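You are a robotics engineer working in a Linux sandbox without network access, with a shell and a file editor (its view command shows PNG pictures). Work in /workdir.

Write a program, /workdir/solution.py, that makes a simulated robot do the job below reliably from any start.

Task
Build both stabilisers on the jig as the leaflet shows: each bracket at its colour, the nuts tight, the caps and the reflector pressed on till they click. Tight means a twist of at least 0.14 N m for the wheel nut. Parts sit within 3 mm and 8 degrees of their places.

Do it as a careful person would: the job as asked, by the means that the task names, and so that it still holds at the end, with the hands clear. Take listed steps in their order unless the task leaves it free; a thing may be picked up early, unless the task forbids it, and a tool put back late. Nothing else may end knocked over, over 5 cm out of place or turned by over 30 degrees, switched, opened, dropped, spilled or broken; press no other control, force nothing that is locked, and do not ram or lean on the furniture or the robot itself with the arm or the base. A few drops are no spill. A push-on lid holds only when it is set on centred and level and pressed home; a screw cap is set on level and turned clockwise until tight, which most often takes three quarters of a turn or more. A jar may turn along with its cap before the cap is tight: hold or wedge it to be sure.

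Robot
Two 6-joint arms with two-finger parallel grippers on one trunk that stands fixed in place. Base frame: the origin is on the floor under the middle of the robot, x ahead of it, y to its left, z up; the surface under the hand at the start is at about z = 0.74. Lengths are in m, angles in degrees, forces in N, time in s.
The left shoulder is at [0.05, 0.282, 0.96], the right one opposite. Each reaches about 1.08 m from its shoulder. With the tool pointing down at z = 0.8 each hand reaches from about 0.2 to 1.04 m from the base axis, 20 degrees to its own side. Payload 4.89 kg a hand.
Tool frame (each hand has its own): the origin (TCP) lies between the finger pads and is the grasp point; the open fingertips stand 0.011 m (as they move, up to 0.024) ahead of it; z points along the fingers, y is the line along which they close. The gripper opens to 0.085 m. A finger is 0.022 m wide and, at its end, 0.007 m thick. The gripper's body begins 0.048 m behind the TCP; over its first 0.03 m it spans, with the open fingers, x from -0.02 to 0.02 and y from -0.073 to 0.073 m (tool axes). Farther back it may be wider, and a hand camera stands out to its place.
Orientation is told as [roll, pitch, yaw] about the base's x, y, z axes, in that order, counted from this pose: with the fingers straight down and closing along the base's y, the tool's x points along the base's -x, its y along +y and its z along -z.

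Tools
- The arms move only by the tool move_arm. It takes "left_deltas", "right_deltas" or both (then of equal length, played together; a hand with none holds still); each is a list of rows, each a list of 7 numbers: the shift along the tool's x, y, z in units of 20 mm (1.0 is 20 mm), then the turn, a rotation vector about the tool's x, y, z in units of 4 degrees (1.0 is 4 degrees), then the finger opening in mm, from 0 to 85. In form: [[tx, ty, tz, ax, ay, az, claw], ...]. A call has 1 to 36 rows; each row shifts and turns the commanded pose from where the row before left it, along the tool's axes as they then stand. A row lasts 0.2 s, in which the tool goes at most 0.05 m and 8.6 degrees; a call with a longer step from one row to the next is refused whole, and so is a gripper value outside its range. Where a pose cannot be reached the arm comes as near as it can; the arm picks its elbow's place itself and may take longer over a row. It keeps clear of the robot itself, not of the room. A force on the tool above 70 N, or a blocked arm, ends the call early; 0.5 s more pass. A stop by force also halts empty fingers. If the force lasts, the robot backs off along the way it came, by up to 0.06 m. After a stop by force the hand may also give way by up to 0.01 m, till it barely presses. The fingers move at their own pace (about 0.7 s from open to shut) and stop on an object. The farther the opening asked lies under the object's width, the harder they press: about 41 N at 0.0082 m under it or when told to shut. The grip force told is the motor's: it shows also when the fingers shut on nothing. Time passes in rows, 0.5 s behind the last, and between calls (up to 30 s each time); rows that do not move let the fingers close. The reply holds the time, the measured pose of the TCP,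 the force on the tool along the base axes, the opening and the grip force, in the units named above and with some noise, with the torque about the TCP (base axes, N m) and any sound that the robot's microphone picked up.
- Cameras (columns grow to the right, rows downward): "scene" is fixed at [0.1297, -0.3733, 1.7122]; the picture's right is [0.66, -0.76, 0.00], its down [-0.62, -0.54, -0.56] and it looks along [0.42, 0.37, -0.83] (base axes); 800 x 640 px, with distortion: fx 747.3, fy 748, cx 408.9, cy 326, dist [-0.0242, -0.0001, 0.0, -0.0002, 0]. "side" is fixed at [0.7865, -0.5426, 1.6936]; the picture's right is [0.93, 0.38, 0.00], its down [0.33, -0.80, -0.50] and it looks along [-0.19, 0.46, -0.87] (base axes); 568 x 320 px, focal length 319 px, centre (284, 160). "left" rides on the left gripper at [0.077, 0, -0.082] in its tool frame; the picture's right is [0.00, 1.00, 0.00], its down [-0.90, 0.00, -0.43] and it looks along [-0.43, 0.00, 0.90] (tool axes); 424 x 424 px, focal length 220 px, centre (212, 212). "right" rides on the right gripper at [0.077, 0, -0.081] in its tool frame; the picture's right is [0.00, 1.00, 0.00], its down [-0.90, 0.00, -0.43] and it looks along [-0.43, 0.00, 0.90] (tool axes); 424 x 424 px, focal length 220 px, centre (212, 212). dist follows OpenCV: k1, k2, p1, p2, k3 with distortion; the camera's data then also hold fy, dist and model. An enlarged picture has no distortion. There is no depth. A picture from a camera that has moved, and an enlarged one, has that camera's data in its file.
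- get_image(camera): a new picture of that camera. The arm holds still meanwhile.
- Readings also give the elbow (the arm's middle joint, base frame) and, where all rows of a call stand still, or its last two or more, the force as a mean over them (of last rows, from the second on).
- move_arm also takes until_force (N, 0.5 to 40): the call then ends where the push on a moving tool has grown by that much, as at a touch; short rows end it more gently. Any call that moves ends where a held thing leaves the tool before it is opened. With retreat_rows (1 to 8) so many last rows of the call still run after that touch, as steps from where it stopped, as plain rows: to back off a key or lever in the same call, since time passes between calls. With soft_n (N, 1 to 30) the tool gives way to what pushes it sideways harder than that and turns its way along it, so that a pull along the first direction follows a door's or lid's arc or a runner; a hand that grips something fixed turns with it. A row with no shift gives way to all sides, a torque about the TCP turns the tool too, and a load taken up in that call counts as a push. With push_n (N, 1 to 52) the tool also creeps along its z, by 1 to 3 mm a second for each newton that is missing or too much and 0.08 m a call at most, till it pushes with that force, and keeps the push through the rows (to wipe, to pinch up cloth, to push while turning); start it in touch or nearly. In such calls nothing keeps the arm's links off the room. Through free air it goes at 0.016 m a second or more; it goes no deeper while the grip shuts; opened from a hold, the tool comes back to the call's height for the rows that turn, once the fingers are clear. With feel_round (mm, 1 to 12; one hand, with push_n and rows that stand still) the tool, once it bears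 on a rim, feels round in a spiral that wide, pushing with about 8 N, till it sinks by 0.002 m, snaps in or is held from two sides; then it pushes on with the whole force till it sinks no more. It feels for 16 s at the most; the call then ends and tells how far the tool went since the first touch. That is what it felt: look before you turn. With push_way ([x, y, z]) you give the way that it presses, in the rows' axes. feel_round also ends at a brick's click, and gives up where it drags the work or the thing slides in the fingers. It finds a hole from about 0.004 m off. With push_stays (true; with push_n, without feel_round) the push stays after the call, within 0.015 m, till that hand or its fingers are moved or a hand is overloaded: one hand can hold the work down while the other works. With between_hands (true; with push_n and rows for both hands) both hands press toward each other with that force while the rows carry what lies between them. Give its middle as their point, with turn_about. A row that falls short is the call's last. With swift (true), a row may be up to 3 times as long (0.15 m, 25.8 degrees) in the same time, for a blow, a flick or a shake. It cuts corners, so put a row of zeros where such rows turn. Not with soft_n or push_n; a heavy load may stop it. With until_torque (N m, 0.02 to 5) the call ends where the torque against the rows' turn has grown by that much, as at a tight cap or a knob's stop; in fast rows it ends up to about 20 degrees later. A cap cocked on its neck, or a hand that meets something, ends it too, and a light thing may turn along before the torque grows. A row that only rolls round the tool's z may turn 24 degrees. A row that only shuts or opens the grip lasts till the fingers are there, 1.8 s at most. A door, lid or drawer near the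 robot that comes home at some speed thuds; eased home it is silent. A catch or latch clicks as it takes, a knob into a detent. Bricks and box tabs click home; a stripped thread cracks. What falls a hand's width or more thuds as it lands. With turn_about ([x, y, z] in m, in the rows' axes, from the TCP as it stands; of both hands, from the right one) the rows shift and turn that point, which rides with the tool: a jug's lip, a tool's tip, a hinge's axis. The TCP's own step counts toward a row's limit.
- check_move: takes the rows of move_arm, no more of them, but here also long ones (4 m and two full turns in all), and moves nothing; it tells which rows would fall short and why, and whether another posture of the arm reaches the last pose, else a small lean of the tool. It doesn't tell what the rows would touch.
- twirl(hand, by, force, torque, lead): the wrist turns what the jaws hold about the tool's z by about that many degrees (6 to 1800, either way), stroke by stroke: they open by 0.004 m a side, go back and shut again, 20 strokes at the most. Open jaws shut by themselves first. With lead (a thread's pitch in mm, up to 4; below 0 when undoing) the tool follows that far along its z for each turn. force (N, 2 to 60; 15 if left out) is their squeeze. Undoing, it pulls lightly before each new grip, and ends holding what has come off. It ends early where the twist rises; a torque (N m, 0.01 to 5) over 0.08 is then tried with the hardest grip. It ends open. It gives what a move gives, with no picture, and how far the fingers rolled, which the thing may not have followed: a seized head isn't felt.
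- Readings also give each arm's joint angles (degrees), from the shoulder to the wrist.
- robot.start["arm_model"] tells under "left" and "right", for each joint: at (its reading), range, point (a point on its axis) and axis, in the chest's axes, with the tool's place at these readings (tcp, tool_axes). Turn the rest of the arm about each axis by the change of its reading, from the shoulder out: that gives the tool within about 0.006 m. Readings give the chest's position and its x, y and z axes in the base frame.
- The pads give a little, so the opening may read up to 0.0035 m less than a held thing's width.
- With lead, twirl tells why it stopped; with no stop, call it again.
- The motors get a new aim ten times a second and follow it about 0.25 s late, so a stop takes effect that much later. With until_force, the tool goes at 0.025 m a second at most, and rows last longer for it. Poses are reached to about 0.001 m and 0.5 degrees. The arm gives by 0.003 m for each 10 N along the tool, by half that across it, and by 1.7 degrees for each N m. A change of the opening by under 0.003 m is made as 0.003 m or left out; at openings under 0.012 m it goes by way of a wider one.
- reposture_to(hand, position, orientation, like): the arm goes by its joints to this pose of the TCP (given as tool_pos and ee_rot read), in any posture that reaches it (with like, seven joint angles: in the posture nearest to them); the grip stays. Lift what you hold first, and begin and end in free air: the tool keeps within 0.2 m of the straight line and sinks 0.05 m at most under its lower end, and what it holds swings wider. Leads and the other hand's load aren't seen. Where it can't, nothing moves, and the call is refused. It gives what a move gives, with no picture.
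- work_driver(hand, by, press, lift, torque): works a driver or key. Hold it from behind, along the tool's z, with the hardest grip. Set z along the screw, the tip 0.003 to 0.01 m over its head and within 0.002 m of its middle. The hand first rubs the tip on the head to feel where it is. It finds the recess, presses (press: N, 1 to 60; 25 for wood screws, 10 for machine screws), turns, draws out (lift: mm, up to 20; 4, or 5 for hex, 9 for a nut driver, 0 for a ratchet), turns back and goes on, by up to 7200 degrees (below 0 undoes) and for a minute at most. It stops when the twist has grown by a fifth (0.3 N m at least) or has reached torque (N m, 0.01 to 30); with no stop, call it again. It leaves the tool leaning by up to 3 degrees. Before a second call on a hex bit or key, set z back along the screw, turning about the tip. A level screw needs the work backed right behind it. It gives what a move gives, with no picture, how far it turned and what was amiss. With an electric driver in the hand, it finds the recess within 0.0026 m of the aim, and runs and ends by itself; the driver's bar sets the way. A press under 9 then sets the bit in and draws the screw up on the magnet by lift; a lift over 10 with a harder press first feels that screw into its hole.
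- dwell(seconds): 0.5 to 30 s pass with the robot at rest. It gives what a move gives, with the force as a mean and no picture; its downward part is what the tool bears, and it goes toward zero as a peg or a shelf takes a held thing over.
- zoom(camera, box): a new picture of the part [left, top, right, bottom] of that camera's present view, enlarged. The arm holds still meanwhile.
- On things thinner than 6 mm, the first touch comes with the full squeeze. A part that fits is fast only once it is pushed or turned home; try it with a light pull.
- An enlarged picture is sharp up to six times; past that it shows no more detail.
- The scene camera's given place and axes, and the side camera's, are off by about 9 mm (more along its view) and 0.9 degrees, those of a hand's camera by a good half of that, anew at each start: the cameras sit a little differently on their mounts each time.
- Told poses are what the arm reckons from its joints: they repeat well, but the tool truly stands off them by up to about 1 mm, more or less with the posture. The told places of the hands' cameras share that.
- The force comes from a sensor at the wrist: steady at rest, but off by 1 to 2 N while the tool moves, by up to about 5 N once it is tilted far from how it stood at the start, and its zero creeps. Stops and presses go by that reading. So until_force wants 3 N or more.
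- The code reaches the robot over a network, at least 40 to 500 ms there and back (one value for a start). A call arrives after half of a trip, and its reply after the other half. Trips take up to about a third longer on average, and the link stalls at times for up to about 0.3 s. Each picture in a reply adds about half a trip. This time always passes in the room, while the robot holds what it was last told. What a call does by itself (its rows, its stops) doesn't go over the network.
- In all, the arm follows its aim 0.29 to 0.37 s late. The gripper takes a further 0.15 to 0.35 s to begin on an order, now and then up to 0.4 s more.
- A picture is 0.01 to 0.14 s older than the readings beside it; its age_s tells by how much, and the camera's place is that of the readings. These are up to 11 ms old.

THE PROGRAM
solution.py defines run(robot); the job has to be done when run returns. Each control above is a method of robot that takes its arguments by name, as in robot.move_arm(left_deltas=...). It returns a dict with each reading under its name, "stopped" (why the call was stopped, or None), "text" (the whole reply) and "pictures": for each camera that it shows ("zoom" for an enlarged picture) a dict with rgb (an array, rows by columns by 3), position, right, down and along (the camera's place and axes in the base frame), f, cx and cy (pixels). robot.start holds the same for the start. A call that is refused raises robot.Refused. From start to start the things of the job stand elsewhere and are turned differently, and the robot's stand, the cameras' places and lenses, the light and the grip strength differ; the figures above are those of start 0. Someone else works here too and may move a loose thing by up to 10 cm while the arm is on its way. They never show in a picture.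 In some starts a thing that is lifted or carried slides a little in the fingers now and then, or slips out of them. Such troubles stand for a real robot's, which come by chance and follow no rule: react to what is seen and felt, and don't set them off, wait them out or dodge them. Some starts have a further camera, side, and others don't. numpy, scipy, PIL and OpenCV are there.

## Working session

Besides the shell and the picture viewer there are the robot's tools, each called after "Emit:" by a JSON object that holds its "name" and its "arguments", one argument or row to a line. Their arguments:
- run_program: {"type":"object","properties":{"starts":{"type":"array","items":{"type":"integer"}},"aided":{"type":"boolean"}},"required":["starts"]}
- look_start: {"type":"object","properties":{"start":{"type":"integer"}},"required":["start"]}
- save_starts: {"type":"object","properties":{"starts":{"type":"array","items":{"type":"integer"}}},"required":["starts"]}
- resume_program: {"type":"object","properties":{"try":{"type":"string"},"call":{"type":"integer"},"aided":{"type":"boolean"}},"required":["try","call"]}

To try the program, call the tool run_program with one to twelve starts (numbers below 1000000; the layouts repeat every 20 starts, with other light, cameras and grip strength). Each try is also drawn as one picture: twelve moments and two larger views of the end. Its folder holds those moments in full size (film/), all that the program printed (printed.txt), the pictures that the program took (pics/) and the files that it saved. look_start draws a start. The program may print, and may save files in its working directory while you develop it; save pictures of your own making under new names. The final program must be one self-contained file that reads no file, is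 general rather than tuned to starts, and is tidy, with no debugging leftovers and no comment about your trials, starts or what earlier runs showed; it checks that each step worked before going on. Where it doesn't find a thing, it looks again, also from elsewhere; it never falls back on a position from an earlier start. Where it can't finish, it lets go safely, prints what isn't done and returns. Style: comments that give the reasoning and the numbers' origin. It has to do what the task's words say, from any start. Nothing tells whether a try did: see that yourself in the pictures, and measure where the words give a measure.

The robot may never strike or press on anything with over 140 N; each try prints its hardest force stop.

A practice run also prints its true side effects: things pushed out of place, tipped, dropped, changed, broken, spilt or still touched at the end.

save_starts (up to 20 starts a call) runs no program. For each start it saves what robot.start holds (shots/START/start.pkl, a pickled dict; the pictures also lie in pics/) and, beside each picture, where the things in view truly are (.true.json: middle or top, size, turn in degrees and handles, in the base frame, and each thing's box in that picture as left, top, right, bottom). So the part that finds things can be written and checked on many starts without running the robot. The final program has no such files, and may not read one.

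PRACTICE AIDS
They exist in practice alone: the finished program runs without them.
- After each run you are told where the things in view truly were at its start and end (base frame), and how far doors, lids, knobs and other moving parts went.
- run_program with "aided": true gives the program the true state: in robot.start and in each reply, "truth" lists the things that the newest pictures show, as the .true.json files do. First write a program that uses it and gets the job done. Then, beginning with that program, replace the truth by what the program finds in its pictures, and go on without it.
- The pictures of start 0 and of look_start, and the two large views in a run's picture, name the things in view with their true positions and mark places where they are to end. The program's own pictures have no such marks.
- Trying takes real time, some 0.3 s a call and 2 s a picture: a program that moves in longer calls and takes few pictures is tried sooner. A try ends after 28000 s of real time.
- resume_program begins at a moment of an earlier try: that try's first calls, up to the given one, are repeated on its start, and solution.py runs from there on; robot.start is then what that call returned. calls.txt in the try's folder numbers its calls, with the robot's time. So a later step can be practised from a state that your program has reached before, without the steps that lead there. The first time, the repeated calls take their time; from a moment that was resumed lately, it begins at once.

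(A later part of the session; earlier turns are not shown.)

```bash
cd /workdir && cat exp/wrap.py exp/rv.py exp/shuffle.py exp/log.sh exp/pic.py; cat tmp/shuffle.json; cut -c1-170 runs/024_start4/log.txt | head -150
```

```text
# ---- development wrapper (never part of the final program)
import pickle,time,os,traceback,glob,json
np.set_printoptions(precision=2,suppress=True,linewidth=220)
_LOG=open('log.txt','w'); _S={'calls':0,'clock':0,'t0':time.time(),'depth':0,'pic':0}
def log(*a): print('%4d %6.1f'%(_S['calls'],_S['clock']),' '*_S['depth'],*a,file=_LOG,flush=True)
class _Robot:
    def __init__(s,r,start=None): s._r=r; s.start=start or r.start; s.Refused=r.Refused
    def __getattr__(s,n):
        f=getattr(s._r,n)
        def call(**k):
            r=f(**k); _S['calls']+=1; _S['clock']=r.get('clock',_S['clock'])
            extra=[l for l in r['text'].split('\n') if l and not l.startswith(('left','right','chest','clock'))] if n!='zoom' else []
            opts={a:b for a,b in k.items() if not a.endswith('deltas')}
            if n!='zoom' and (r.get('stopped') or extra or n!='move_arm' or 'push_n' in k):
                h=k.get('hand') or ('left' if 'left_deltas' in k else 'right')
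                log('  >',n,opts,'|',(r.get('stopped') or '')[:14]+(r.get('stopped') or '').split(':',1)[-1][:34],[l for l in extra if not l.startswith('stopped in row') or 'as much as was asked' not in l],1000*np.array(r.get(h+'_tool_pos',0)),'F',r.get(h+'_wrist_force'),'M',r.get(h+'_moment'),r.get(h+'_grip_width'),r.get(h+'_joint angles',[0])[-1])
            return r
        return call
def _d(b): return '%s %s ax%s s%.2f'%(b.kind,b.T[:3,3],rotvec(aligning(Z,b.axis))[:2],b.score)+(' yaw %.1f'%heading(b.T[:3,0]) if b.kind in SYMMETRY or b.kind in('jig','nut') else '')
def _hook(cls,name,before=None,after=None):
    if not hasattr(cls,name): return
    f=getattr(cls,name)
    def g(s,*a,**k):
        c=before(s,*a,**k) if before else None
        r=f(s,*a,**k)
        if after: after(s,r,c,*a,**k)
        return r
    setattr(cls,name,g)
def _B(b):
    if b is None: return None
    sh=[k for k,v in SHAPES.items() if v is b.shape]
    return (b.kind,b.T,b.score,sh[0] if sh else (b.shape.middle,b.shape.extent))
def _U(t):
    if t is None: return None
    b=Body(t[0],t[1],SHAPES[t[3]] if isinstance(t[3],str) else Shape([Box(*np.array([t[3][0]-t[3][1]/2,t[3][0]+t[3][1]/2]).T)])); b.score=t[2]; return b
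_G=('fixed','loose','lost','clutter')
def _state(job):
    b=job.bench
    return dict(start=job.robot.start,calls=_S['calls'],jig=_B(b.jig),**{g:[_B(x) for x in getattr(b,g)] for g in _G},built={s:[_B(x) for x in l] for s,l in b.built.items()},
        arms={s:dict({k:v for k,v in vars(a).items() if k not in('robot','lens','reply','part')},part=_B(a.part)) for s,a in job.arms.items()},
        extra={k:v for k,v in vars(job).items() if k not in('robot','bench','arms')},bextra={k:v for k,v in vars(b).items() if k not in('jig','built')+_G})
def _save(job,tag):
    st=_state(job)
    if not os.path.exists('start.pkl'): pickle.dump(st['start'],open('start.pkl','wb'))
    st.pop('start'); pickle.dump(st,open('cp_%d.pkl'%_S['calls'],'wb')); log('== %s  [cp %d] cpu %.0f real %.0f'%(tag,_S['calls'],time.process_time(),time.time()-_S['t0']))
def _load(robot,folder,calls):
    st=pickle.load(open('%s/cp_%d.pkl'%(folder,calls),'rb')); job=Job(_Robot(robot,pickle.load(open(folder+'/start.pkl','rb')))); _S['calls']=calls
    b=job.bench; b.jig=_U(st['jig']); b.built={s:[_U(x) for x in l] for s,l in st['built'].items()}
    for g in _G: setattr(b,g,[_U(x) for x in st[g]])
    for s,a in job.arms.items(): vars(a).update(st['arms'][s]); a.part=_U(a.part)
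    vars(job).update(st['extra']); vars(b).update(st['bextra'])
    return job
_hook(Job,'next_move',lambda s:_save(s,'move: %s %d'%s.to_do()[0][:2]+' lost %s'%[b.kind for b in s.bench.lost]*bool(s.bench.lost)))
_hook(Job,'put_on',lambda s,arm,step:_save(s,'put on %s'%arm.name))
_hook(Job,'screw_on',lambda s,*a:_save(s,'screw'))
_hook(Job,'press_home',lambda s,*a:_save(s,'press'))
_hook(Job,'put_aside',lambda s,p:log('put aside',_d(p)))
_hook(Job,'set_down',lambda s,a:log('set down',a.part.kind))
_hook(Job,'take_stock',None,lambda s,r,c,v:log('stock: short',r,'weak',[_d(b) for b in s.bench.loose if b.score<.45]))
_hook(Job,'find_again',lambda s:log('find again',_d(s.bench.lost[-1])),lambda s,r,c:log('found',_d(s.bench.loose[-1])))
_hook(Job,'measure',lambda s,b,*a,**k:b.T.copy(),lambda s,r,c,b,*a,**k:log('measure',_d(b),'moved',b.T[:3,3]-c[:3,3],'' if r else 'FAILED'))
_hook(Job,'measure_in_hand',None,lambda s,r,c,a:log('in hand',a.in_hand[:3,3],'lean',rotvec(aligning(-Z,a.in_hand[:3,2]))[:2],'s%.2f moved %.2f w %.1f'%(a.part.score,r,a.opening)))
_hook(Job,'grasp',lambda s,p,pl:log('pick',p.kind,pl.arm.name,'cost %.2f open %.0f'%(pl.cost,pl.opening),pl.hold.T[:3,3],'tilt %.0f'%angle(pl.hold.T[:3,2],-Z),'posture',np.array(pl.arm.posture(pl.hold.T))))
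_hook(Job,'lower',None,lambda s,r,c,a,*x:log('lowered: short %.2f'%r,'F',a.force,'at',a.T[:3,3],'posture',np.array(a.posture(a.T))))
_hook(Arm,'settle',lambda s,T,*a:T[:3,3]-s.T[:3,3],lambda s,r,c,T,*a:log('settle',c,'->',T[:3,3]-s.T[:3,3]))
VERBOSE=os.path.exists('/workdir/tmp/verbose')
if VERBOSE: _hook(Arm,'play',lambda s,poses,*a,**k:poses[-1][:3,3]-s.aim[:3,3],lambda s,r,c,poses,*a,**k:log('    play',s.name,len(poses),'by',c,'T-goal',s.T[:3,3]-poses[-1][:3,3],'T-aim',s.T[:3,3]-s.aim[:3,3],'sd',np.sqrt(np.diag(s.doubt)),'F',s.force,k))
_ti=Trouble.__init__
def _tinit(s,*a): _ti(s,*a); log('!! TROUBLE',*a)
Trouble.__init__=_tinit
def run(robot):
    try:
        if 'arm_model' in robot.start and 'pictures' in robot.start and robot.start['clock']==0:
            job=Job(_Robot(robot))
        else:
            job=_load(robot,*json.load(open('/workdir/tmp/resume.json')))
            if 'resumed' in globals(): resumed(job)
        job.work(); job.withdraw(); _save(job,'end, to do %d'%len(job.to_do())); print('TO DO',len(job.to_do()))
    except BaseException:
        log(traceback.format_exc()); print('CRASH')
"""helpers to look back into a run: job=state(run,cp); v=view(run,call,arm)"""
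exec(open("/workdir/exp/dev.py").read())
import pickle,functools
from pic import pics as _pics
_text=open('/workdir/exp/wrap.py').read()
exec(_text[_text.index('def _d(b)'):_text.index('def _hook(')]); exec(_text[_text.index('def _B(b)'):_text.index('def _state')])
def folder(run): return glob.glob('/workdir/runs/'+run)[0]
def cps(run): return sorted(int(f.split('_')[-1][:-4]) for f in glob.glob(folder(run)+'/cp_*.pkl'))
class _R:
    Refused=Exception
def state(run,n):
    f=folder(run); n=max(c for c in cps(run) if c<=n); st=pickle.load(open('%s/cp_%d.pkl'%(f,n),'rb')); r=_R(); r.start=pickle.load(open(f+'/start.pkl','rb')); job=Job(r)
    b=job.bench; b.jig=_U(st['jig']); b.built={s:[_U(x) for x in l] for s,l in st['built'].items()}
    for g in _G: setattr(b,g,[_U(x) for x in st[g]])
    for s,a in job.arms.items(): vars(a).update(st['arms'][s]); a.part=_U(a.part)
    vars(job).update(st['extra']); vars(b).update(st['bextra'])
    return job
@functools.lru_cache(None)
def pics(run): return _pics(folder(run))
def view(run,call,arm,opening=None):
    v=View.of(loadpic(pics(run)[call])); v.T=v.told@arm.correction; v.arm=arm; v.tool=v.told@inv(arm.mount)
    if opening is not None: v.screens=[Body('gripper',v.tool,gripper_shape(round(opening),whole=False))]
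    return v
# dev only: on chosen starts, first put one part of each kind aside (tests set-down, finding and table picks)
_SH=json.load(open('/workdir/tmp/shuffle.json')).get(os.getcwd().split('start')[-1],[])
_nm=Job.next_move
def _next(s):
    if _SH and s.bench.jig and not s.bench.lost and not any(a.part for a in s.arms.values()):
        k=_SH.pop(0); _save(s,'SHUFFLE '+k); return s.put_aside([b for b in s.bench.loose if b.kind==k][0])
    return _nm(s)
Job.next_move=_next
#!/bin/bash
# log.sh [n-th last run] : show log
d=$(ls -d /workdir/runs/* | tail -${1:-1} | head -1); echo $d; cut -c1-${2:-260} $d/log.txt
"""pic.py folder call... : montage of the zooms at these calls"""
import sys,glob,os
sys.path.insert(0,'/workdir/exp')
from mont import mont
def pics(folder):
    calls=[int(l.split()[0]) for l in open(folder+'/calls.txt') if l.split()[-1]=='zoom']
    files=sorted(glob.glob(folder+'/pics/*zoom.png'),key=lambda f:int(os.path.basename(f).split('_')[0]))
    return dict(zip(calls[len(calls)-len(files):],files))
if __name__=='__main__':
    P=pics(glob.glob('/workdir/runs/'+sys.argv[1]+'*')[0]); mont([P[int(c)] for c in sys.argv[2:]],'/workdir/tmp/v.png',4,300)
{"4":["washer","nut","reflector","washer"],"6":["cap","red bracket","washer","wheel"],"9":["washer","green bracket","reflector","nut"]}
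   0    0.0  == move: bolt 1  [cp 0] cpu 0 real 0
 104   40.4  stock: short [] weak []
 104   40.4  == SHUFFLE washer  [cp 104] cpu 40 real 195
 104   40.4  put aside washer [529.26 347.57 758.  ] ax[-0. -0.] s0.85
 109   78.2  measure washer [529.41 347.75 757.75] ax[-0.44 -0.51] s0.76 moved [ 0.15  0.18 -0.25] 
 109   78.2  pick washer left cost 1.03 open 38 [529.19 347.92 780.23] tilt 1 posture [168.22  -0.14]
 115   90.9  in hand [-0.6  -0.15 22.21] lean [0.11 0.09] s0.67 moved 0.22 w 28.1
 115   90.9  set down washer
 117   96.4    > move_arm {'until_force': 4} | stopped in row the force on the tool changed by  [] [399.4 149.  764.1] F [-0.6, 0.0, 1.0] M [0.0, -0.12, -0.01] 0.0281 -9.
 119   99.2  == move: bolt 1 lost ['washer']  [cp 119] cpu 46 real 240
 119   99.2  find again washer [399.82 148.53 741.89] ax[-0.14  0.18] s0.00
 129  109.0  found washer [399.82 148.86 739.93] ax[0. 0.] s0.76
 129  109.0  == SHUFFLE nut  [cp 129] cpu 46 real 247
 129  109.0  put aside nut [484.57 291.01 758.15] ax[-0. -0.] s0.74 yaw 128.1
 133  113.2  measure nut [484.71 291.42 757.83] ax[0.27 0.16] s0.79 yaw 127.6 moved [ 0.14  0.41 -0.32] 
 133  113.2  pick nut left cost 0.60 open 27 [484.79 291.3  783.78] tilt 0 posture [140.82   7.01]
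 139  121.7  in hand [-0.64 -0.06 26.11] lean [-0.1   0.04] s0.80 moved 0.17 w 16.8
 139  121.7  set down nut
 141  127.4    > move_arm {'until_force': 4} | stopped in row the force on the tool changed by  [] [459.   28.6 765.9] F [-1.5, -0.2, 0.9] M [-0.01, -0.2, 0.0] 0.0168 0.6
 143  130.7  == move: bolt 1 lost ['nut']  [cp 143] cpu 47 real 267
 143  130.7  find again nut [459.44  28.17 739.79] ax[-0.02  0.18] s0.00 yaw 89.9
 153  139.8  found nut [459.54  28.65 739.93] ax[0. 0.] s0.66 yaw -149.5
 153  139.8  == SHUFFLE reflector  [cp 153] cpu 49 real 275
 153  139.8  put aside reflector [ 471.72 -288.98  747.2 ] ax[0. 0.] s0.66
 157  145.2  measure reflector [ 470.92 -291.33  747.33] ax[0.55 2.32] s0.67 moved [-0.81 -2.35  0.14] 
 157  145.2  pick reflector left cost 0.02 open 42 [ 471.83 -291.7   766.25] tilt 2 posture [96.77 -0.51]
 163  153.9  in hand [ 1.25 -0.19 19.52] lean [ 0.   -0.09] s0.72 moved 0.98 w 32.0
 163  153.9  set down reflector
 165  159.9    > move_arm {'until_force': 4} | stopped in row the force on the tool changed by  [] [ 420.7 -133.4  766.7] F [-1.3, -0.1, 1.9] M [0.0, -0.19, 0.01] 0.032 -
 167  163.4  == move: bolt 1 lost ['reflector']  [cp 167] cpu 49 real 292
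 167  163.4  find again reflector [ 419.85 -132.44  747.18] ax[-0.18  0.13] s0.00
 178  178.2  found reflector [ 421.05 -131.62  747.12] ax[0. 0.] s0.63
 178  178.2  == SHUFFLE washer  [cp 178] cpu 50 real 302
 178  178.2  put aside washer [491.38 241.48 757.87] ax[-0. -0.] s0.83
 183  192.4  measure washer [491.58 241.03 757.55] ax[-0.37 -0.21] s0.77 moved [ 0.2  -0.46 -0.32] 
 183  192.4  pick washer left cost 1.05 open 38 [491.49 241.17 780.  ] tilt 0 posture [161.39  -1.57]
 189  205.3  in hand [-0.51  0.09 23.1 ] lean [0.16 0.16] s0.69 moved 0.25 w 26.8
 189  205.3  set down washer
 191  210.9    > move_arm {'until_force': 4} | stopped in row the force on the tool changed by  [] [359.2  49.4 763.9] F [-0.3, -1.0, 0.7] M [0.12, -0.06, 0.01] 0.0268 -1
 193  214.0  == move: bolt 1 lost ['washer']  [cp 193] cpu 58 real 341
 193  214.0  find again washer [359.65  49.07 740.8 ] ax[-0.07  0.15] s0.00
 203  221.8  found washer [359.48  49.67 740.01] ax[0. 0.] s0.74
 203  221.8  == move: bolt 1  [cp 203] cpu 59 real 349
 207  228.0  measure jig [745.69  39.53 740.98] ax[ 0.01 -0.01] s0.60 yaw 0.1 moved [-0.43 -0.89  0.98] 
 211  231.4  measure bolt [543.09 249.69 750.19] ax[1.13 0.  ] s0.69 yaw 128.0 moved [0.29 1.11 0.26] 
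 211  231.4  pick bolt left cost 0.00 open 20 [543.12 248.38 816.7 ] tilt 1 posture [218.69  -2.11]
 217  240.8  in hand [-0.41 -0.26 66.68] lean [ 0.2  -0.27] s0.67 moved 0.27 w 9.6
 217  240.8  == put on left  [cp 217] cpu 61 real 367
 219  243.8  in hand [-0.36 -0.22 66.66] lean [ 0.18 -0.24] s0.67 moved 0.05 w 9.6
 224  248.7  settle [-0.43  0.34 -0.14] -> [-0.43  0.44 -0.04]
 225  251.9    > move_arm {'until_force': 5.0} | stopped in row the force on the tool changed by  [] [745.6 114.2 855.7] F [-0.2, -0.2, 1.9] M [0.07, -0.1, 0.03] 0.0096 -
 225  251.9  lowered: short -0.36 F [-0.2 -0.2  1.9] at [745.6 114.2 855.7] posture [162.52  -0.97]
 231  258.5  measure bolt [746.03 114.47 789.54] ax[ 0.42 -0.08] s0.68 yaw 118.9 moved [ 0.46 -0.04  0.14] 
 231  258.5  == move: bolt -1  [cp 231] cpu 62 real 383
 236  270.0  measure jig [744.94  41.42 739.75] ax[ 0.04 -0.03] s0.62 yaw 0.0 moved [-0.76  1.89 -1.23] 
 240  273.2  measure bolt [ 612.21 -125.9   749.37] ax[-0.88 -0.44] s0.71 yaw -68.1 moved [-0.23 -0.9  -0.29] 
 240  273.2  pick bolt right cost 0.01 open 20 [ 611.65 -124.89  815.92] tilt 1 posture [296.74  -9.22]
 246  283.0  in hand [ 1.14  0.11 66.01] lean [-0.1   0.04] s0.65 moved 0.19 w 9.6
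 246  283.0  == put on right  [cp 246] cpu 63 real 400
 248  285.6  in hand [ 1.11  0.15 66.05] lean [-0.09  0.06] s0.63 moved 0.07 w 9.6
 253  290.5  settle [-0.64 -0.23  0.45] -> [-0.54 -0.53  0.05]
 254  293.7    > move_arm {'until_force': 5.0} | stopped in row the force on the tool changed by  [] [746.5 -33.3 854.3] F [0.0, -0.5, 1.2] M [-0.08, -0.04, 0.02] 0.0096 
 254  293.7  lowered: short 0.15 F [ 0.  -0.5  1.2] at [746.5 -33.3 854.3] posture [127.17  -4.49]
 260  300.2  measure bolt [745.02 -33.52 788.06] ax[ 0.07 -0.22] s0.71 yaw -58.5 moved [ 0.05  0.1  -0.04] 
 260  300.2  == move: green bracket 1  [cp 260] cpu 64 real 413
 265  311.8  measure bolt [745.87 114.86 789.19] ax[ 0.27 -0.12] s0.67 yaw 119.1 moved [-0.16  0.38 -0.35] 
 269  317.3  measure green bracket [684.27 210.54 788.29] ax[ 0.19 -0.05] s0.79 yaw -84.8 moved [-0.93 -2.65  0.02] 
 269  317.3  pick green bracket left cost 0.37 open 36 [678.05 278.83 782.75] tilt 0 posture [293.31 -84.08]
 275  326.1  in hand [-66.16   0.68  -4.44] lean [0.1  0.57] s0.83 moved 1.97 w 26.0
 275  326.1  == put on left  [cp 275] cpu 65 real 429
 277  330.2  in hand [-65.83   0.45  -4.96] lean [0.09 0.38] s0.83 moved 0.48 w 26.0
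 279  332.4  settle [0.04 0.05 0.46] -> [0.04 0.05 0.46]
 280  338.2    > move_arm {'until_force': 5.0} | stopped in row the force on the tool changed by  [] [680.3 114.7 791. ] F [-1.0, 0.3, -0.4] M [-0.04, -0.12, 0.02] 0.026 
 280  338.2  lowered: short 0.64 F [-1.   0.3 -0.4] at [680.3 114.7 791. ] posture [235.34  14.91]
 286  346.3  measure green bracket [746.72 114.52 795.15] ax[-0.15  0.47] s0.84 yaw -0.1 moved [ 0.99 -0.01 -0.64] 
 286  346.3  == move: red bracket -1  [cp 286] cpu 65 real 443
 291  358.7  measure bolt [745.11 -33.98 787.93] ax[-0.21 -0.12] s0.67 yaw -57.8 moved [ 0.09 -0.47 -0.13] 
 295  364.4  measure red bracket [ 683.64 -101.36  787.13] ax[0.04 0.13] s0.81 yaw 93.3 moved [-1.7   1.34 -1.39] 
 295  364.4  pick red bracket right cost 0.38 open 36 [ 687.56 -169.85  781.29] tilt 0 posture [251.03  83.03]
 301  374.6  in hand [-66.62  -0.62  -5.83] lean [0.   0.39] s0.78 moved 0.78 w 26.0
 301  374.6  == put on right  [cp 301] cpu 66 real 460
 303  379.0  in hand [-66.68  -0.41  -5.39] lean [0.05 0.85] s0.78 moved 0.39 w 26.0
 308  384.0  settle [-0.62 -0.37 -0.98] -> [-0.72 -0.47  0.22]
 309  389.1    > move_arm {'until_force': 5.0} | stopped in row the force on the tool changed by  [] [678.4 -33.6 793. ] F [-0.1, 0.1, -1.1] M [-0.04, -0.02, 0.0] 0.026 2
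 309  389.1  lowered: short 4.88 F [-0.1  0.1 -1.1] at [678.4 -33.6 793. ] posture [199.78 -20.94]
 312  393.5  in hand [-66.56  -0.18  -5.12] lean [0.1  1.21] s0.73 moved 0.42 w 26.0
 317  398.4  settle [ 0.33  0.13 -0.23] -> [-0.27  1.03  0.07]
 318  404.4    > move_arm {'until_force': 5.0} | stopped in row the force on the tool changed by  [] [678.4 -34.3 789.2] F [0.6, -0.2, 1.4] M [-0.03, 0.16, 0.02] 0.026 20
 318  404.4  lowered: short 1.23 F [ 0.6 -0.2  1.4] at [678.4 -34.3 789.2] posture [201.43 -20.84]
 324  411.1  measure red bracket [745.5  -33.82 794.54] ax[0.02 0.21] s0.83 yaw 0.3 moved [ 0.54 -0.1   0.  ] 
 324  411.1  == move: spacer 1  [cp 324] cpu 67 real 485
 329  426.1  measure bolt [745.76 114.96 789.18] ax[ 0.83 -0.14] s0.70 yaw 119.1 moved [-0.11  0.1  -0.  ] 
 333  431.0  measure spacer [784.95 244.19 740.22] ax[ 0.21 -0.92] s0.56 moved [ 0.51 -0.58  0.45] 
 333  431.0  pick spacer left cost 1.23 open 30 [784.46 244.11 766.23] tilt 1 posture [185.43  -4.23]
 339  444.9  in hand [-0.34 -0.05 26.15] lean [-0.22  0.11] s0.67 moved 0.14 w 20.0
 339  444.9  == put on left  [cp 339] cpu 76 real 522
 341  447.9  in hand [-0.31 -0.06 26.19] lean [-0.22  0.38] s0.71 moved 0.12 w 20.0
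 346  453.1  settle [0.14 0.5  0.16] -> [-0.06  0.5  -0.04]
 347  459.0  lowered: short 0.14 F [-1.5  1.1  3.2] at [745.6 114.1 826.1] posture [171.92  -1.  ]
 353  467.4  measure spacer [746.1  113.36 800.47] ax[0.04 0.13] s0.69 moved [ 0.52 -0.58  0.69] 
 353  467.4  == move: spacer -1  [cp 353] cpu 77 real 540
 358  481.7  measure bolt [744.88 -33.72 787.47] ax[-0.44 -0.48] s0.77 yaw -57.8 moved [-0.24  0.27 -0.46] 
 362  486.2  measure spacer [521.19 -53.19 738.96] ax[-0.77  1.05] s0.57 moved [-0.9   0.69 -0.74] 
 362  486.2  pick spacer right cost 1.16 open 30 [521.76 -52.8  766.3 ] tilt 1 posture [292.69  -0.9 ]
 368  499.8  in hand [ 0.64  0.01 26.46] lean [-0.15 -0.05] s0.71 moved 0.28 w 20.0
 368  499.8  == put on right  [cp 368] cpu 86 real 567
 370  502.6  in hand [ 0.63  0.02 26.54] lean [-0.16 -0.19] s0.64 moved 0.12 w 20.0
 372  504.9  settle [ 0.05 -0.06  0.2 ] -> [ 0.05 -0.06  0.2 ]
 373  510.8    > move_arm {'until_force': 5.0} | stopped in row the force on the tool changed by  [] [744.4 -33.2 826.5] F [0.7, 0.0, 1.2] M [0.0, 0.07, 0.02] 0.02 4.8
 373  510.8  lowered: short 1.90 F [0.7 0.  1.2] at [744.4 -33.2 826.5] posture [133.24  -4.71]
 379  519.7  measure spacer [744.52 -33.06 798.57] ax[ 0.01 -0.17] s0.82 moved [0.23 0.12 0.51] 
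 379  519.7  == move: washer 1  [cp 379] cpu 87 real 580
 384  537.0  measure bolt [746.06 115.33 789.51] ax[ 0.9  -0.09] s0.73 yaw 119.1 moved [0.3  0.37 0.32] 
 388  540.7  measure washer [ 560.45 -120.61  757.56] ax[-0.77  0.36] s0.72 moved [-0.01 -1.97 -0.4 ] 
 388  540.7  pick washer left cost 0.00 open 38 [ 560.57 -120.32  778.49] tilt 1 posture [191.19  -0.97]
 394  549.7  in hand [-0.55  0.14 21.44] lean [-0.06 -0.16] s0.70 moved 0.24 w 28.1
 394  549.7  == put on left  [cp 394] cpu 94 real 603
 396  553.3  in hand [-0.51 -0.19 21.49] lean [-0.06 -0.07] s0.74 moved 0.36 w 28.1
 401  558.2  settle [0.64 0.35 0.09] -> [ 0.54  0.35 -0.81]
 402  564.0    > move_arm {'until_force': 5.0} | stopped in row the force on the tool changed by  [] [745.7 114.4 832.9] F [-0.9, 0.2, 1.2] M [-0.04, -0.12, 0.0] 0.0281 -
 402  564.0  lowered: short -0.69 F [-0.9  0.2  1.2] at [745.7 114.4 832.9] posture [167.07  -1.35]
 408  571.1  measure washer [745.56 114.22 811.34] ax[ 0.17 -0.1 ] s0.75 moved [-0.39 -0.01 -0.76] 
 408  571.1  == move: washer -1  [cp 408] cpu 95 real 624
 413  588.8  measure bolt [745.15 -34.37 787.85] ax[-0.75 -0.42] s0.69 yaw -57.8 moved [ 0.28 -0.66  0.37] 
 417  592.3  measure washer [ 598.83 -224.53  756.98] ax[-1.39  0.02] s0.77 moved [-0.8  -0.37 -0.94] 
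 417  592.3  pick washer right cost 0.00 open 38 [ 598.86 -224.02  777.91] tilt 1 posture [273.38   0.59]
 423  601.4  in hand [-0.88  0.07 21.37] lean [ 0.29 -0.21] s0.71 moved 0.64 w 26.8
 423  601.4  == put on right  [cp 423] cpu 102 real 651
 425  604.8  in hand [-1.09  0.07 19.18] lean [0.19 0.5 ] s0.75 moved 2.43 w 26.8
 427  605.8  in hand [-1.09  0.05 19.16] lean [0.16 0.48] s0.76 moved 0.04 w 26.8
 430  608.9  settle [-0.24 -0.1  -0.31] -> [-0.14 -0.1  -0.41]
 431  614.1    > move_arm {'until_force': 5.0} | stopped in row the force on the tool changed by  [] [743.7 -33.8 830.4] F [-0.2, -0.2, 0.8] M [0.0, 0.0, 0.01] 0.0268 4.5
 431  614.1  lowered: short 0.81 F [-0.2 -0.2  0.8] at [743.7 -33.8 830.4] posture [135.7   -4.57]
 437  621.3  measure washer [744.59 -33.83 810.02] ax[-0.28 -0.14] s0.79 moved [-0.05 -0.37 -0.42] 
 437  621.3  == move: bush 1  [cp 437] cpu 103 real 668
 442  633.3  measure bolt [746.03 114.59 789.17] ax[ 0.59 -0.06] s0.77 yaw 119.1 moved [-0.03 -0.74 -0.34] 
 446  636.8  measure bush [509.46 114.94 739.41] ax[-0.03  0.14] s0.71 moved [-0.01 -0.76 -0.76] 
 446  636.8  pick bush left cost 0.18 open 25 [509.56 114.95 777.21] tilt 0 posture [241.05   2.36]
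 452  645.4  in hand [-1.36 -0.1  37.28] lean [ 0.11 -0.42] s0.65 moved 0.36 w 14.9
 452  645.4  == put on left  [cp 452] cpu 105 real 683
 454  648.5  in hand [-1.62 -0.18 37.32] lean [ 0.05 -0.79] s0.72 moved 0.31 w 14.9
 459  653.5  settle [ 0.3   0.17 -0.09] -> [-0.6  -0.53  0.31]
 460  658.6  lowered: short -0.01 F [-1.9 -0.3  5. ] at [745.4 114.1 851.1] posture [161.43  -1.19]
 466  665.8  measure bush [746.59 113.72 814.31] ax[ 0.5  -0.16] s0.74 moved [ 0.64 -0.14  0.54] 
 466  665.8  == move: bush -1  [cp 466] cpu 106 real 704
 471  677.4  measure bolt [745.01 -34.25 788.13] ax[-0.69 -0.42] s0.74 yaw -57.8 moved [-0.15  0.12  0.28] 
 475  681.1  measure bush [ 736.56 -313.49  738.1 ] ax[-0.24 -0.18] s0.72 moved [-0.34  0.03 -1.82] 
 475  681.1  pick bush right cost 0.24 open 25 [ 736.43 -313.33  777.25] tilt 0 posture [243.26   1.27]
 481  690.0  in hand [ 0.8   0.03 37.97] lean [ 0.2  -0.67] s0.64 moved 0.92 w 14.9
 481  690.0  == put on right  [cp 481] cpu 108 real 719
```

```bash
cd /workdir && cat src/d_vision.py
```

```text
# ------------------------------------------------------------------------------------ fitting models to pictures

class View:
    """A picture with its camera pose (x right, y down, z along) and the gripper as it then stood."""

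    def __init__(self, T, f, centre, size, rgb=None):
        self.T, self.told, self.f, self.centre, self.size, self.rgb = T, T, f, centre, size, rgb
        self.screens, self.arm, self._slopes = [], None, {}

    @classmethod
    def of(cls, picture):
        axes = Rotation.from_matrix(np.column_stack([picture["right"], picture["down"], picture["along"]]))
        return cls(pose(1000 * vec(*picture["position"]), axes.as_matrix()), picture["f"],
                   vec(picture["cx"], picture["cy"]), vec(*picture["rgb"].shape[1::-1]), picture["rgb"])

    @property
    def eye(self):
        return self.T[:3, 3]

    def project(self, points):
        """Pixel coordinates as array indices (the told centre counts from the picture's corner)."""
        p = (np.asarray(points) - self.eye) @ self.T[:3, :3]
        return self.f * p[..., :2] / np.maximum(p[..., 2:], 1.0) + self.centre - 0.5

    def rays(self, pixels):
        xy = (np.asarray(pixels, float) + 0.5 - self.centre) / self.f
        return unit(np.concatenate([xy, np.ones_like(xy[..., :1])], axis=-1) @ self.T[:3, :3].T)

    def at_height(self, pixels, z):
        rays = self.rays(pixels)
        return self.eye + rays * (z - self.eye[2]) / np.minimum(rays[..., 2:], -1e-3)

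    def scale(self, point):
        """Pixels per mm at a point."""
        return self.f / max((point - self.eye) @ self.T[:3, 2], 20.0)

    def shows(self, points, screens=(), border=4):
        pixels = self.project(points)
        seen = ((pixels > border) & (pixels < self.size - 1 - border)).all(axis=1)
        for body in (*self.screens, *screens):
            if seen.any():
                seen[seen] = ~body.hides(points[seen], self.eye, -0.5)
        return seen

    def cropped(self, points, margin):
        """The part of the picture around some points, with a margin in mm."""
        pixels, margin = self.project(points), margin * self.scale(points.mean(axis=0)) + 8
        low = np.clip(pixels.min(axis=0) - margin, 0, self.size - 16).astype(int)
        high = np.clip(pixels.max(axis=0) + margin, low + 16, self.size).astype(int)
        view = View(self.T, self.f, self.centre - low, high - low, self.rgb[low[1]:high[1], low[0]:high[0]])
        view.screens = self.screens
        return view

    def sample(self, image, pixels):
        grid = np.asarray(pixels, np.float32).reshape(-1, 2)
        padded = np.vstack([grid, np.zeros((-len(grid) % 256 or 256, 2), np.float32)]).reshape(-1, 256, 2)
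        values = cv2.remap(image, padded, None, cv2.INTER_LINEAR, borderMode=cv2.BORDER_REPLICATE)
        return values.reshape(-1, *image.shape[2:])[:len(grid)].reshape(*np.shape(pixels)[:-1], *image.shape[2:])

    def contrast(self, pixels, normals, blur):
        """Height of the colour step across the normals, in grey levels, less that along them."""
        if blur not in self._slopes:
            rgb = cv2.GaussianBlur(self.rgb.astype(np.float32), (0, 0), blur)
            # Steps in hue count double: wood grain and shadows mostly change the brightness alone.
            mix = np.float32([[1 / 3, 1 / 3, 1 / 3], [0.8, -0.8, 0], [0.4, 0.4, -0.8]])
            image = cv2.transform(rgb, mix) * np.float32(2.5 * np.hypot(blur, 1.0))
            self._slopes[blur] = [cv2.Sobel(image, -1, dx, 1 - dx, scale=1 / 8) for dx in (1, 0)]
        gx, gy = (self.sample(g, pixels) for g in self._slopes[blur])
        nx, ny = normals[..., :1], normals[..., 1:]
        across, along = np.linalg.norm(gx * nx + gy * ny, axis=-1), np.linalg.norm(gx * ny - gy * nx, axis=-1)
        return np.maximum(across - along, 0)


def visible_edges(body, view, screens=()):
    """Edge samples (body frame) that the view should show."""
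    edges = body.shape.edges_from(apply(inv(body.T), view.eye))
    points = apply(body.T, edges[:, :3])
    # An edge that points at the camera has no direction in the picture.
    keep = np.linalg.norm(np.cross(edges[:, 3:] @ body.T[:3, :3].T, unit(points - view.eye)), axis=1) > 0.2
    keep &= view.shows(points, screens) & ~body.hides(points, view.eye)
    return edges[keep]


def drawn(T, edges, view):
    """Base-frame points, pixels and picture normals of edge samples."""
    points = apply(T, edges[:, :3])
    pixels = view.project(points)
    tangents = unit(view.project(points + 0.1 * edges[:, 3:] @ T[:3, :3].T) - pixels)
    return points, pixels, tangents[:, ::-1] * (1, -1)


STEP_CONTRAST = 14.0  # grey levels; wood grain stays under it, the outline of a part is mostly several times that


def nearest_steps(view, pixels, normals, reach):
    """For each sample, the offset (pixels) of the best colour step within reach and a weight from 0 to 1."""
    blur = 1.0 if reach < 7 else 2.0 if reach < 20 else 4.0
    offsets = np.arange(-np.ceil(reach / blur * 1.5) - 1, np.ceil(reach / blur * 1.5) + 2) * blur / 1.5
    c = view.contrast(pixels[:, None] + offsets[:, None] * normals[:, None], normals[:, None], blur)
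    left, mid, right = c[:, :-2], c[:, 1:-1], c[:, 2:]
    weight = np.where((mid > left) & (mid >= right), mid ** 2 / (mid ** 2 + STEP_CONTRAST ** 2), 0)
    rank = weight * mid ** 0.25 * np.exp(-(offsets[1:-1] / reach) ** 2)
    best = np.arange(len(c)), rank.argmax(axis=1)
    fine = 0.5 * (left - right)[best] / np.minimum((left - 2 * mid + right)[best], -1e-6)
    return offsets[1:-1][best[1]] + np.clip(fine, -1, 1) * blur / 1.5, weight[best]


def agreement(body, views, screens=(), slack=0.3):
    """Share of the body's visible edges that the pictures bear out, to `slack` mm or a pixel or so."""
    hits = []
    for view in views:
        _, pixels, normals = drawn(body.T, visible_edges(body, view, screens), view)
        if len(pixels):
            slack_px = max(1.2, slack * view.scale(body.middle))
            offset, weight = nearest_steps(view, pixels, normals, 1.5 * slack_px)
            hits.append(weight * np.exp(-0.5 * (offset / slack_px) ** 2))
    hits = np.concatenate(hits) if hits else ()
    return float(np.mean(hits)) if len(hits) > 15 else 0.0


def refine(body, views, spread, screens=(), reach=3.0, axes=np.eye(3), prior=None):
    """The body moved so that its edges lie on the colour steps within `reach` mm.

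    spread: how far it may be off the prior pose, as three shifts and three turns along `axes`."""
    T, prior = body.T, body.T if prior is None else prior
    spread, middle = np.maximum(np.asarray(spread, float), 1e-3), body.shape.middle
    for span in [r for r in reach * 0.55 ** np.arange(6) if r > 0.7] + [0.6]:
        seen = [(view, visible_edges(body.at(T), view, screens)) for view in views]
        for _ in range(2):
            centre, rows, gaps, weights, slacks = apply(T, middle), [], [], [], []
            for view, edges in seen:
                if len(edges) < 4:
                    continue
                points, pixels, normals = drawn(T, edges, view)
                scale = view.scale(centre)
                span_px = max(span * scale, 2.0)
                offset, weight = nearest_steps(view, pixels, normals, span_px)
                slope = np.column_stack([((view.project(points + 0.1 * a) - pixels) * normals).sum(axis=1) * 10
                                         for a in np.eye(3)])
                rows.append(np.hstack([slope @ axes, np.radians(np.cross(points - centre, slope)) @ axes]))
                gaps.append(offset)
                # Errors of neighbouring samples go together, so each counts as good to 0.6 mm or 1.5 pixels only.
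                weights.append(weight / max(0.6 * scale, 1.5) ** 2)
                slacks.append(np.full(len(offset), 0.3 * span_px))
            if not rows:
                break
            J, gap, weight, slack = np.vstack(rows), *map(np.concatenate, (gaps, weights, slacks))
            off = np.concatenate([(centre - apply(prior, middle)) @ axes, rotvec(T[:3, :3] @ prior[:3, :3].T) @ axes])
            step = np.zeros(6)
            for robust in (3, 2, 1, 1, 1):
                w = weight / (1 + ((gap - J @ step) / (robust * slack)) ** 2) ** 2
                step = np.linalg.solve(J.T * w @ J + np.diag(spread ** -2), J.T * w @ gap - off / spread ** 2)
            T = shifted(turned(T, rot(axes @ step[3:]), centre), axes @ step[:3])
    fitted = body.at(T)
    fitted.score = agreement(fitted, views, screens)
    return fitted
```

```bash
cd /workdir && awk '$1>540' runs/024_start4/log.txt | grep -E "==|TROUBLE|pick|>|found" | cut -c1-200 | head -60
```

```text
 543  789.8  settle [0.24 0.01 0.19] -> [ 0.34  0.21 -0.01]
 544  793.9    > move_arm {'until_force': 5.0} | stopped in row the force on the tool changed by  [] [745.  -33.4 860. ] F [-0.4, -0.6, 0.5] M [0.02, 0.04, 0.02] 0.0308 4.6
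 550  800.7  == move: washer 1  [cp 550] cpu 112 real 821
 559  825.2  pick washer left cost 1.71 open 38 [359.78  48.52 764.36] tilt 0 posture [171.12  35.99]
 562  831.4    > move_arm {'until_force': 5.0} | stopped in row the force on the tool changed by  [] [359.   48.7 763.3] F [-1.1, -0.5, 0.8] M [0.07, -0.15, 0.03] 0.038 35.9
 565  836.8  !! TROUBLE the washer didn't come between the fingers
 565  836.8  == move: washer 1 lost ['washer']  [cp 565] cpu 123 real 853
 575  844.6  found washer [359.87  46.57 739.75] ax[0. 0.] s0.77
 575  844.6  == move: washer 1  [cp 575] cpu 125 real 861
 575  844.6  !! TROUBLE the washer can't be got at
 575  844.6  == move: washer 1 lost ['washer']  [cp 575] cpu 166 real 909
 585  882.7  found washer [399.62 148.76 740.15] ax[-0. -0.] s0.76
 585  882.7  == move: washer 1  [cp 585] cpu 166 real 928
 593  900.3  pick washer left cost 1.72 open 38 [400.07 148.   764.37] tilt 0 posture [127.48  40.42]
 596  907.7    > move_arm {'until_force': 5.0} | stopped in row the force on the tool changed by  [] [399.9 148.  763.1] F [-0.6, -0.8, 1.2] M [0.12, -0.1, 0.01] 0.038 40.2
 597  909.5    > move_arm {} | stopped in row the held thing left the tool; the ['stopped in row 1 (left hand): the held thing left the tool; the commanded pose is now the measured one'] [400.  147.6 
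 599  911.9  !! TROUBLE the washer didn't come between the fingers
 599  911.9  == move: washer 1 lost ['washer']  [cp 599] cpu 178 real 965
 609  919.9  found washer [402.89 141.78 740.15] ax[0. 0.] s0.75
 609  919.9  == move: washer 1  [cp 609] cpu 179 real 972
 617  938.6  pick washer left cost 1.77 open 38 [403.61 140.4  764.47] tilt 1 posture [138.08  -9.82]
 620  946.0    > move_arm {'until_force': 5.0} | stopped in row the force on the tool changed by  [] [403.8 140.7 763.1] F [-0.7, -0.5, 0.9] M [0.08, -0.13, 0.03] 0.0384 -9.7
 621  947.2    > move_arm {} | stopped in row the force on the tool passed its  ['stops so far: 1, the hardest at 70 N', 'stopped in row 1 (left hand): the force on the tool passed its limit at 70 N (
 622  948.7    > move_arm {} |  ['stops so far: 1, the hardest at 70 N'] [404.8 140.9 765.3] F [-1.2, -0.1, 0.5] M [0.0, -0.15, 0.02] 0.038 -9.6
 623  949.8    > move_arm {} |  ['stops so far: 1, the hardest at 70 N'] [403.6 140.1 784.4] F [-0.4, 0.2, -0.2] M [-0.04, -0.04, 0.0] 0.038 -9.5
 623  949.8  !! TROUBLE the washer didn't come between the fingers
 623  949.8  == move: washer 1 lost ['washer']  [cp 623] cpu 189 real 1003
 624  952.0    > move_arm {} |  ['stops so far: 1, the hardest at 70 N'] [ 456.8  235.5 1050. ] F [-1.1, -0.7, 0.2] M [0.08, -0.09, 0.03] 0.0853 -4.6
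 626  953.4    > move_arm {} |  ['stops so far: 1, the hardest at 70 N'] [ 347.8  235.7 1049.9] F [-0.8, -0.1, -0.3] M [0.0, -0.09, 0.04] 0.0853 -4.0
 628  954.8    > move_arm {} |  ['stops so far: 1, the hardest at 70 N'] [ 293.7  140.3 1050.2] F [0.0, -0.4, -0.6] M [0.01, 0.01, 0.03] 0.0853 35.8
 630  957.1    > move_arm {} |  ['stops so far: 1, the hardest at 70 N'] [ 347.2   45.5 1050.7] F [-0.9, -0.1, -0.7] M [0.03, -0.13, -0.03] 0.0853 47.4
 632  958.5    > move_arm {} |  ['stops so far: 1, the hardest at 70 N'] [ 457.5   45.4 1049.8] F [-1.1, -0.8, 0.3] M [0.08, -0.17, -0.06] 0.0853 35.0
 633  958.5  found washer [403.45 141.55 739.81] ax[0. 0.] s0.76
 633  958.5  == move: washer 1  [cp 633] cpu 190 real 1010
 633  958.5  !! TROUBLE the washer can't be got at
 633  958.5  == move: washer 1 lost ['washer']  [cp 633] cpu 230 real 1070
 634  991.2    > move_arm {} |  ['stops so far: 1, the hardest at 70 N'] [ 458.4  236.5 1050.4] F [-1.1, -0.2, 1.1] M [0.06, -0.15, 0.06] 0.0853 -4.7
 636  992.7    > move_arm {} |  ['stops so far: 1, the hardest at 70 N'] [ 348.2  236.5 1049.2] F [-0.8, -0.6, -0.8] M [-0.01, -0.09, 0.06] 0.0853 -4.8
 638  994.1    > move_arm {} |  ['stops so far: 1, the hardest at 70 N'] [ 293.4  141.3 1049.8] F [-0.7, 0.3, -1.5] M [-0.06, -0.14, -0.01] 0.0853 35.6
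 640  995.5    > move_arm {} |  ['stops so far: 1, the hardest at 70 N'] [ 348.3   45.3 1049.2] F [-0.7, 0.6, -0.8] M [-0.07, -0.1, -0.03] 0.0853 47.4
 642  996.9    > move_arm {} |  ['stops so far: 1, the hardest at 70 N'] [ 458.4   46.7 1049.3] F [-0.1, -0.9, 0.2] M [0.07, -0.03, -0.01] 0.0853 34.3
 643  996.9  found washer [403.36 141.61 739.91] ax[0. 0.] s0.78
 643  996.9  == move: washer 1  [cp 643] cpu 230 real 1088
 643  996.9  !! TROUBLE the washer can't be got at
 643  996.9  == move: washer 1 lost ['washer']  [cp 643] cpu 268 real 1138
 644 1028.7    > move_arm {} |  ['stops so far: 1, the hardest at 70 N'] [ 458.3  236.7 1049.5] F [-0.8, -0.6, 1.1] M [0.12, -0.12, 0.04] 0.0853 -5.2
 646 1030.1    > move_arm {} |  ['stops so far: 1, the hardest at 70 N'] [ 347.8  236.4 1049.6] F [-0.7, -1.0, 0.1] M [0.13, -0.06, 0.05] 0.0853 -4.2
 648 1031.5    > move_arm {} |  ['stops so far: 1, the hardest at 70 N'] [ 293.4  142.1 1049.6] F [-0.7, -0.2, -1.2] M [0.01, -0.13, 0.0] 0.0853 35.1
 650 1033.9    > move_arm {} |  ['stops so far: 1, the hardest at 70 N'] [ 347.9   46.3 1050.2] F [-0.3, 0.1, -0.6] M [0.0, -0.05, -0.02] 0.0853 47.3
 652 1035.3    > move_arm {} |  ['stops so far: 1, the hardest at 70 N'] [ 458.    46.6 1049.8] F [-0.8, -0.5, 0.6] M [0.01, -0.12, -0.03] 0.0853 34.6
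 653 1035.3  found washer [403.69 141.66 739.71] ax[0. 0.] s0.75
 653 1035.3  == move: washer 1  [cp 653] cpu 269 real 1155
 653 1035.3  !! TROUBLE the washer can't be got at
 653 1035.3  == move: washer 1 lost ['washer']  [cp 653] cpu 307 real 1212
 654 1068.0    > move_arm {} |  ['stops so far: 1, the hardest at 70 N'] [ 458.2  236.4 1050.3] F [-1.2, -1.0, 0.9] M [0.15, -0.16, 0.05] 0.0853 -5.0
 656 1069.5    > move_arm {} |  ['stops so far: 1, the hardest at 70 N'] [ 348.4  236.7 1049.2] F [-0.3, -0.3, -1.2] M [-0.01, -0.03, 0.01] 0.0853 -4.8
 658 1071.0    > move_arm {} |  ['stops so far: 1, the hardest at 70 N'] [ 294.1  142.  1050.1] F [0.2, -0.1, -1.2] M [-0.02, 0.01, 0.0] 0.0853 35.3
 660 1072.5    > move_arm {} |  ['stops so far: 1, the hardest at 70 N'] [ 348.6   45.6 1048.8] F [-0.8, -0.2, -1.0] M [0.02, -0.1, -0.03] 0.0853 47.3
 662 1073.9    > move_arm {} |  ['stops so far: 1, the hardest at 70 N'] [ 458.3   45.9 1049.5] F [-0.6, -0.7, 1.1] M [0.02, -0.08, -0.04] 0.0853 34.6
 663 1073.9  found washer [403.48 141.67 739.89] ax[0. 0.] s0.78
```

```bash
cd /workdir && for s in 6 13; do echo "--- $s"; grep -E "TROUBLE|pick washer|found|set down|held thing|limit" runs/024_start$s/log.txt | cut -c1-150 | head -24; done; echo "--- 9"; grep -B12 -m1 "fell short" runs/024_start9/log.txt | cut -c1-200; echo '--- 0'; grep -E "TROUBLE|pick bush|found|set down|held thing|limit" runs/024_start0/log.txt | cut -c1-170 | head -32
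```

```text
--- 6
 111   83.9  !! TROUBLE the cap is no longer where it was
 121   92.7  found cap [589.91 246.97 739.99] ax[0. 0.] s0.79
 132  112.3  set down red bracket
 146  131.2  found red bracket [ 413.7  -221.8   745.64] ax[ -0.33 -21.12] s0.79 yaw -180.0
 150  141.9  pick washer right cost 1.05 open 38 [569.04  32.85 780.11] tilt 2 posture [243.81 -18.23]
 156  155.0  set down washer
 170  171.4  found washer [527.54 -82.65 739.72] ax[0. 0.] s0.82
 181  191.3  set down wheel
 195  209.9  found wheel [427.37 158.57 740.2 ] ax[-0.  0.] s0.75
 375  502.3  pick washer right cost 0.13 open 38 [665.97  90.09 779.49] tilt 3 posture [132.74  -3.24]
 403  543.6  pick washer right cost 0.01 open 38 [ 716.85 -400.17  778.57] tilt 2 posture [270.01  -5.48]
 540  733.3  pick washer right cost 0.64 open 38 [ 664.97 -300.28  780.14] tilt 1 posture [312.03   1.02]
 560  762.8  !! TROUBLE the washer can't be got at
 570  789.2  found washer [527.34 -82.48 740.01] ax[0. 0.] s0.78
 578  801.1  pick washer right cost 1.90 open 38 [528.51 -83.16 764.73] tilt 1 posture [276.08 -17.12]
 584  815.1  !! TROUBLE the washer didn't come between the fingers
 594  824.7  found washer [527.76 -82.95 739.84] ax[0. 0.] s0.81
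 594  824.7  !! TROUBLE the washer can't be got at
 604  855.4  found washer [527.94 -82.88 739.97] ax[0. 0.] s0.77
 604  855.4  !! TROUBLE the washer can't be got at
 614  886.3  found washer [527.74 -82.94 739.91] ax[0. 0.] s0.80
 614  886.3  !! TROUBLE the washer can't be got at
 624  915.3  found washer [527.72 -82.86 739.97] ax[0. 0.] s0.81
 624  915.3  !! TROUBLE the washer can't be got at
--- 13
 120  107.0  !! TROUBLE the bolt has slid in the fingers
 120  107.0  set down bolt
 135  135.5  found bolt [403.96 -92.54 739.85] ax[-0. -0.] s0.68 yaw 63.0
 227  314.3  set down spacer
 241  333.4  found spacer [442.47 -93.27 740.07] ax[-0. -0.] s0.65
 334  530.7  pick washer left cost 0.01 open 38 [446.21 135.83 777.93] tilt 2 posture [166.79   3.44]
 365  579.2  pick washer right cost 0.00 open 38 [ 567.07 -349.19  778.18] tilt 1 posture [214.53   6.82]
 454  729.3    > move_arm {} | stopped in row the held thing left the tool; the ['heard: thud', 'stopped in row 7 (left hand): the held thing left the
 454  729.3  !! TROUBLE the wheel slipped out of the fingers
 466  741.0  found wheel [784.02 212.73 739.98] ax[-0. -0.] s0.80
 532  847.9  pick washer left cost 0.41 open 38 [391.86  37.62 779.98] tilt 3 posture [195.72   1.31]
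 536  856.2    > move_arm {} | stopped in row the held thing left the tool; the ['stopped in row 1 (left hand): the held thing left the tool; the comm
 538  858.7  !! TROUBLE the washer didn't come between the fingers
 548  867.2  found washer [389.98  33.05 763.31] ax[0. 0.] s0.86
 556  876.8  pick washer left cost 0.50 open 38 [387.35  31.95 780.58] tilt 3 posture [192.73 -41.14]
 562  886.4  !! TROUBLE the washer didn't come between the fingers
 572  898.0  found washer [397.55  34.71 762.41] ax[ 21.94 -86.84] s0.49
 580  911.1  pick washer left cost 0.40 open 38 [ 514.63 -249.65  781.94] tilt 1 posture [117.99   1.05]
 587  923.5    > move_arm {} | stopped in row the held thing left the tool; the ['heard: thud', 'stopped in row 6 (left hand): the held thing left the
 587  923.5  !! TROUBLE the washer slipped out of the fingers
 600  942.8  found washer [ 529.18 -202.9   739.84] ax[0. 0.] s0.80
 600  942.8  !! TROUBLE the washer can't be got at
 610  983.7  found washer [ 529.12 -202.93  739.9 ] ax[0. 0.] s0.81
 610  983.7  !! TROUBLE the washer can't be got at
--- 9
 119  100.9  == move: bolt 1 lost ['washer']  [cp 119] cpu 43 real 229
 119  100.9  find again washer [358.34  81.2  740.97] ax[-0.29  0.2 ] s0.00
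 129  109.0  found washer [357.8   81.91 739.84] ax[0. 0.] s0.77
 129  109.0  == SHUFFLE green bracket  [cp 129] cpu 44 real 236
 129  109.0  put aside green bracket [704.11 217.65 787.83] ax[-0. -0.] s0.73 yaw -82.3
 133  114.6  measure green bracket [705.51 216.93 787.24] ax[0.32 0.06] s0.82 yaw -82.4 moved [ 1.4  -0.72 -0.59] 
 133  114.6  pick green bracket left cost 0.44 open 36 [695.81 289.14 783.38] tilt 10 posture [290.89 -86.41]
 139  124.5  in hand [-72.21  -0.11   8.46] lean [-0.18 10.19] s0.75 moved 0.29 w 25.8
 139  124.5  set down green bracket
 141  132.1    > move_arm {'until_force': 4} | stopped in row the force on the tool changed by  [] [339.1 -61.8 768.4] F [-0.1, 0.4, -2.0] M [-0.05, -0.02, 0.01] 0.0258 -12.9
 143  136.0  == move: bolt 1 lost ['green bracket']  [cp 143] cpu 45 real 257
 143  136.0  find again green bracket [ 374.16 -122.5   749.11] ax[16.44  9.32] s0.00 yaw -60.0
 150  142.9  !! TROUBLE the arm fell short of its goal
--- 0
 147  152.3    > move_arm {'until_force': 15} | stopped in row the held thing left the tool; the ['stopped in row 9 (right hand): the held thing left the tool; the comman
 147  152.3  !! TROUBLE the bolt slipped out of the fingers
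 159  166.6  found bolt [ 574.39 -149.    748.81] ax[ 0. -0.] s0.66 yaw -57.2
 298  419.4  !! TROUBLE the spacer didn't come between the fingers
 309  435.3  found spacer [410.06 317.99 749.93] ax[20.05 86.56] s0.50
 320  463.5  set down spacer
 335  490.6  found spacer [376.03  88.18 739.79] ax[0. 0.] s0.60
 432  673.4  pick bush left cost 0.07 open 25 [604.17  45.68 784.16] tilt 1 posture [266.17  -2.81]
 439  685.6    > move_arm {} | stopped in row the held thing left the tool; the ['heard: thud', 'stopped in row 5 (left hand): the held thing left the tool; the commanded
 439  685.6  !! TROUBLE the bush slipped out of the fingers
 451  697.9  found bush [595.68  53.34 756.3 ] ax[-49.39 -75.42] s0.64
 459  707.8  pick bush left cost 0.07 open 25 [474.26  43.74 777.8 ] tilt 0 posture [256.98   6.69]
 483  744.7  pick bush left cost 2.55 open 25 [565.98  73.29 776.06] tilt 45 posture [169.27 -10.89]
 488  755.8    > move_arm {'until_force': 15} | stopped in row the held thing left the tool; the ['stopped in row 9 (left hand): the held thing left the tool; the command
 488  755.8  !! TROUBLE the bush slipped out of the fingers
 500  768.3  found bush [557.71  78.91 756.28] ax[46.98 75.63] s0.64
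 504  774.3  pick bush left cost 1.77 open 25 [585.97  62.49 774.44] tilt 45 posture [90.11 -5.03]
 510  784.1  set down bush
 524  807.7  found bush [436.31  67.97 739.85] ax[-0. -0.] s0.64
 533  825.3  pick bush right cost 0.10 open 25 [436.87  68.29 777.7 ] tilt 1 posture [310.08  -7.23]
 540  839.1    > move_arm {} | stopped in row the held thing left the tool; the ['heard: thud', 'stopped in row 10 (right hand): the held thing left the tool; the command
 540  839.1  !! TROUBLE the bush slipped out of the fingers
 552  851.0  found bush [663.61   9.32 756.47] ax[ 29.94 -83.93] s0.66
 552  851.0  !! TROUBLE the bush can't be got at
 562  891.9  found bush [663.91   9.25 756.44] ax[ 29.75 -84.36] s0.65
 562  891.9  !! TROUBLE the bush can't be got at
 572  932.9  found bush [634.35  -1.05 757.04] ax[-30.57  85.88] s0.65
 572  932.9  !! TROUBLE the bush can't be got at
 582  974.7  found bush [634.58  -1.15 756.62] ax[-30.4   85.39] s0.66
 582  974.7  !! TROUBLE the bush can't be got at
 592 1014.8  found bush [663.85   9.35 756.24] ax[ 30.16 -84.41] s0.64
 592 1014.8  !! TROUBLE the bush can't be got at
```

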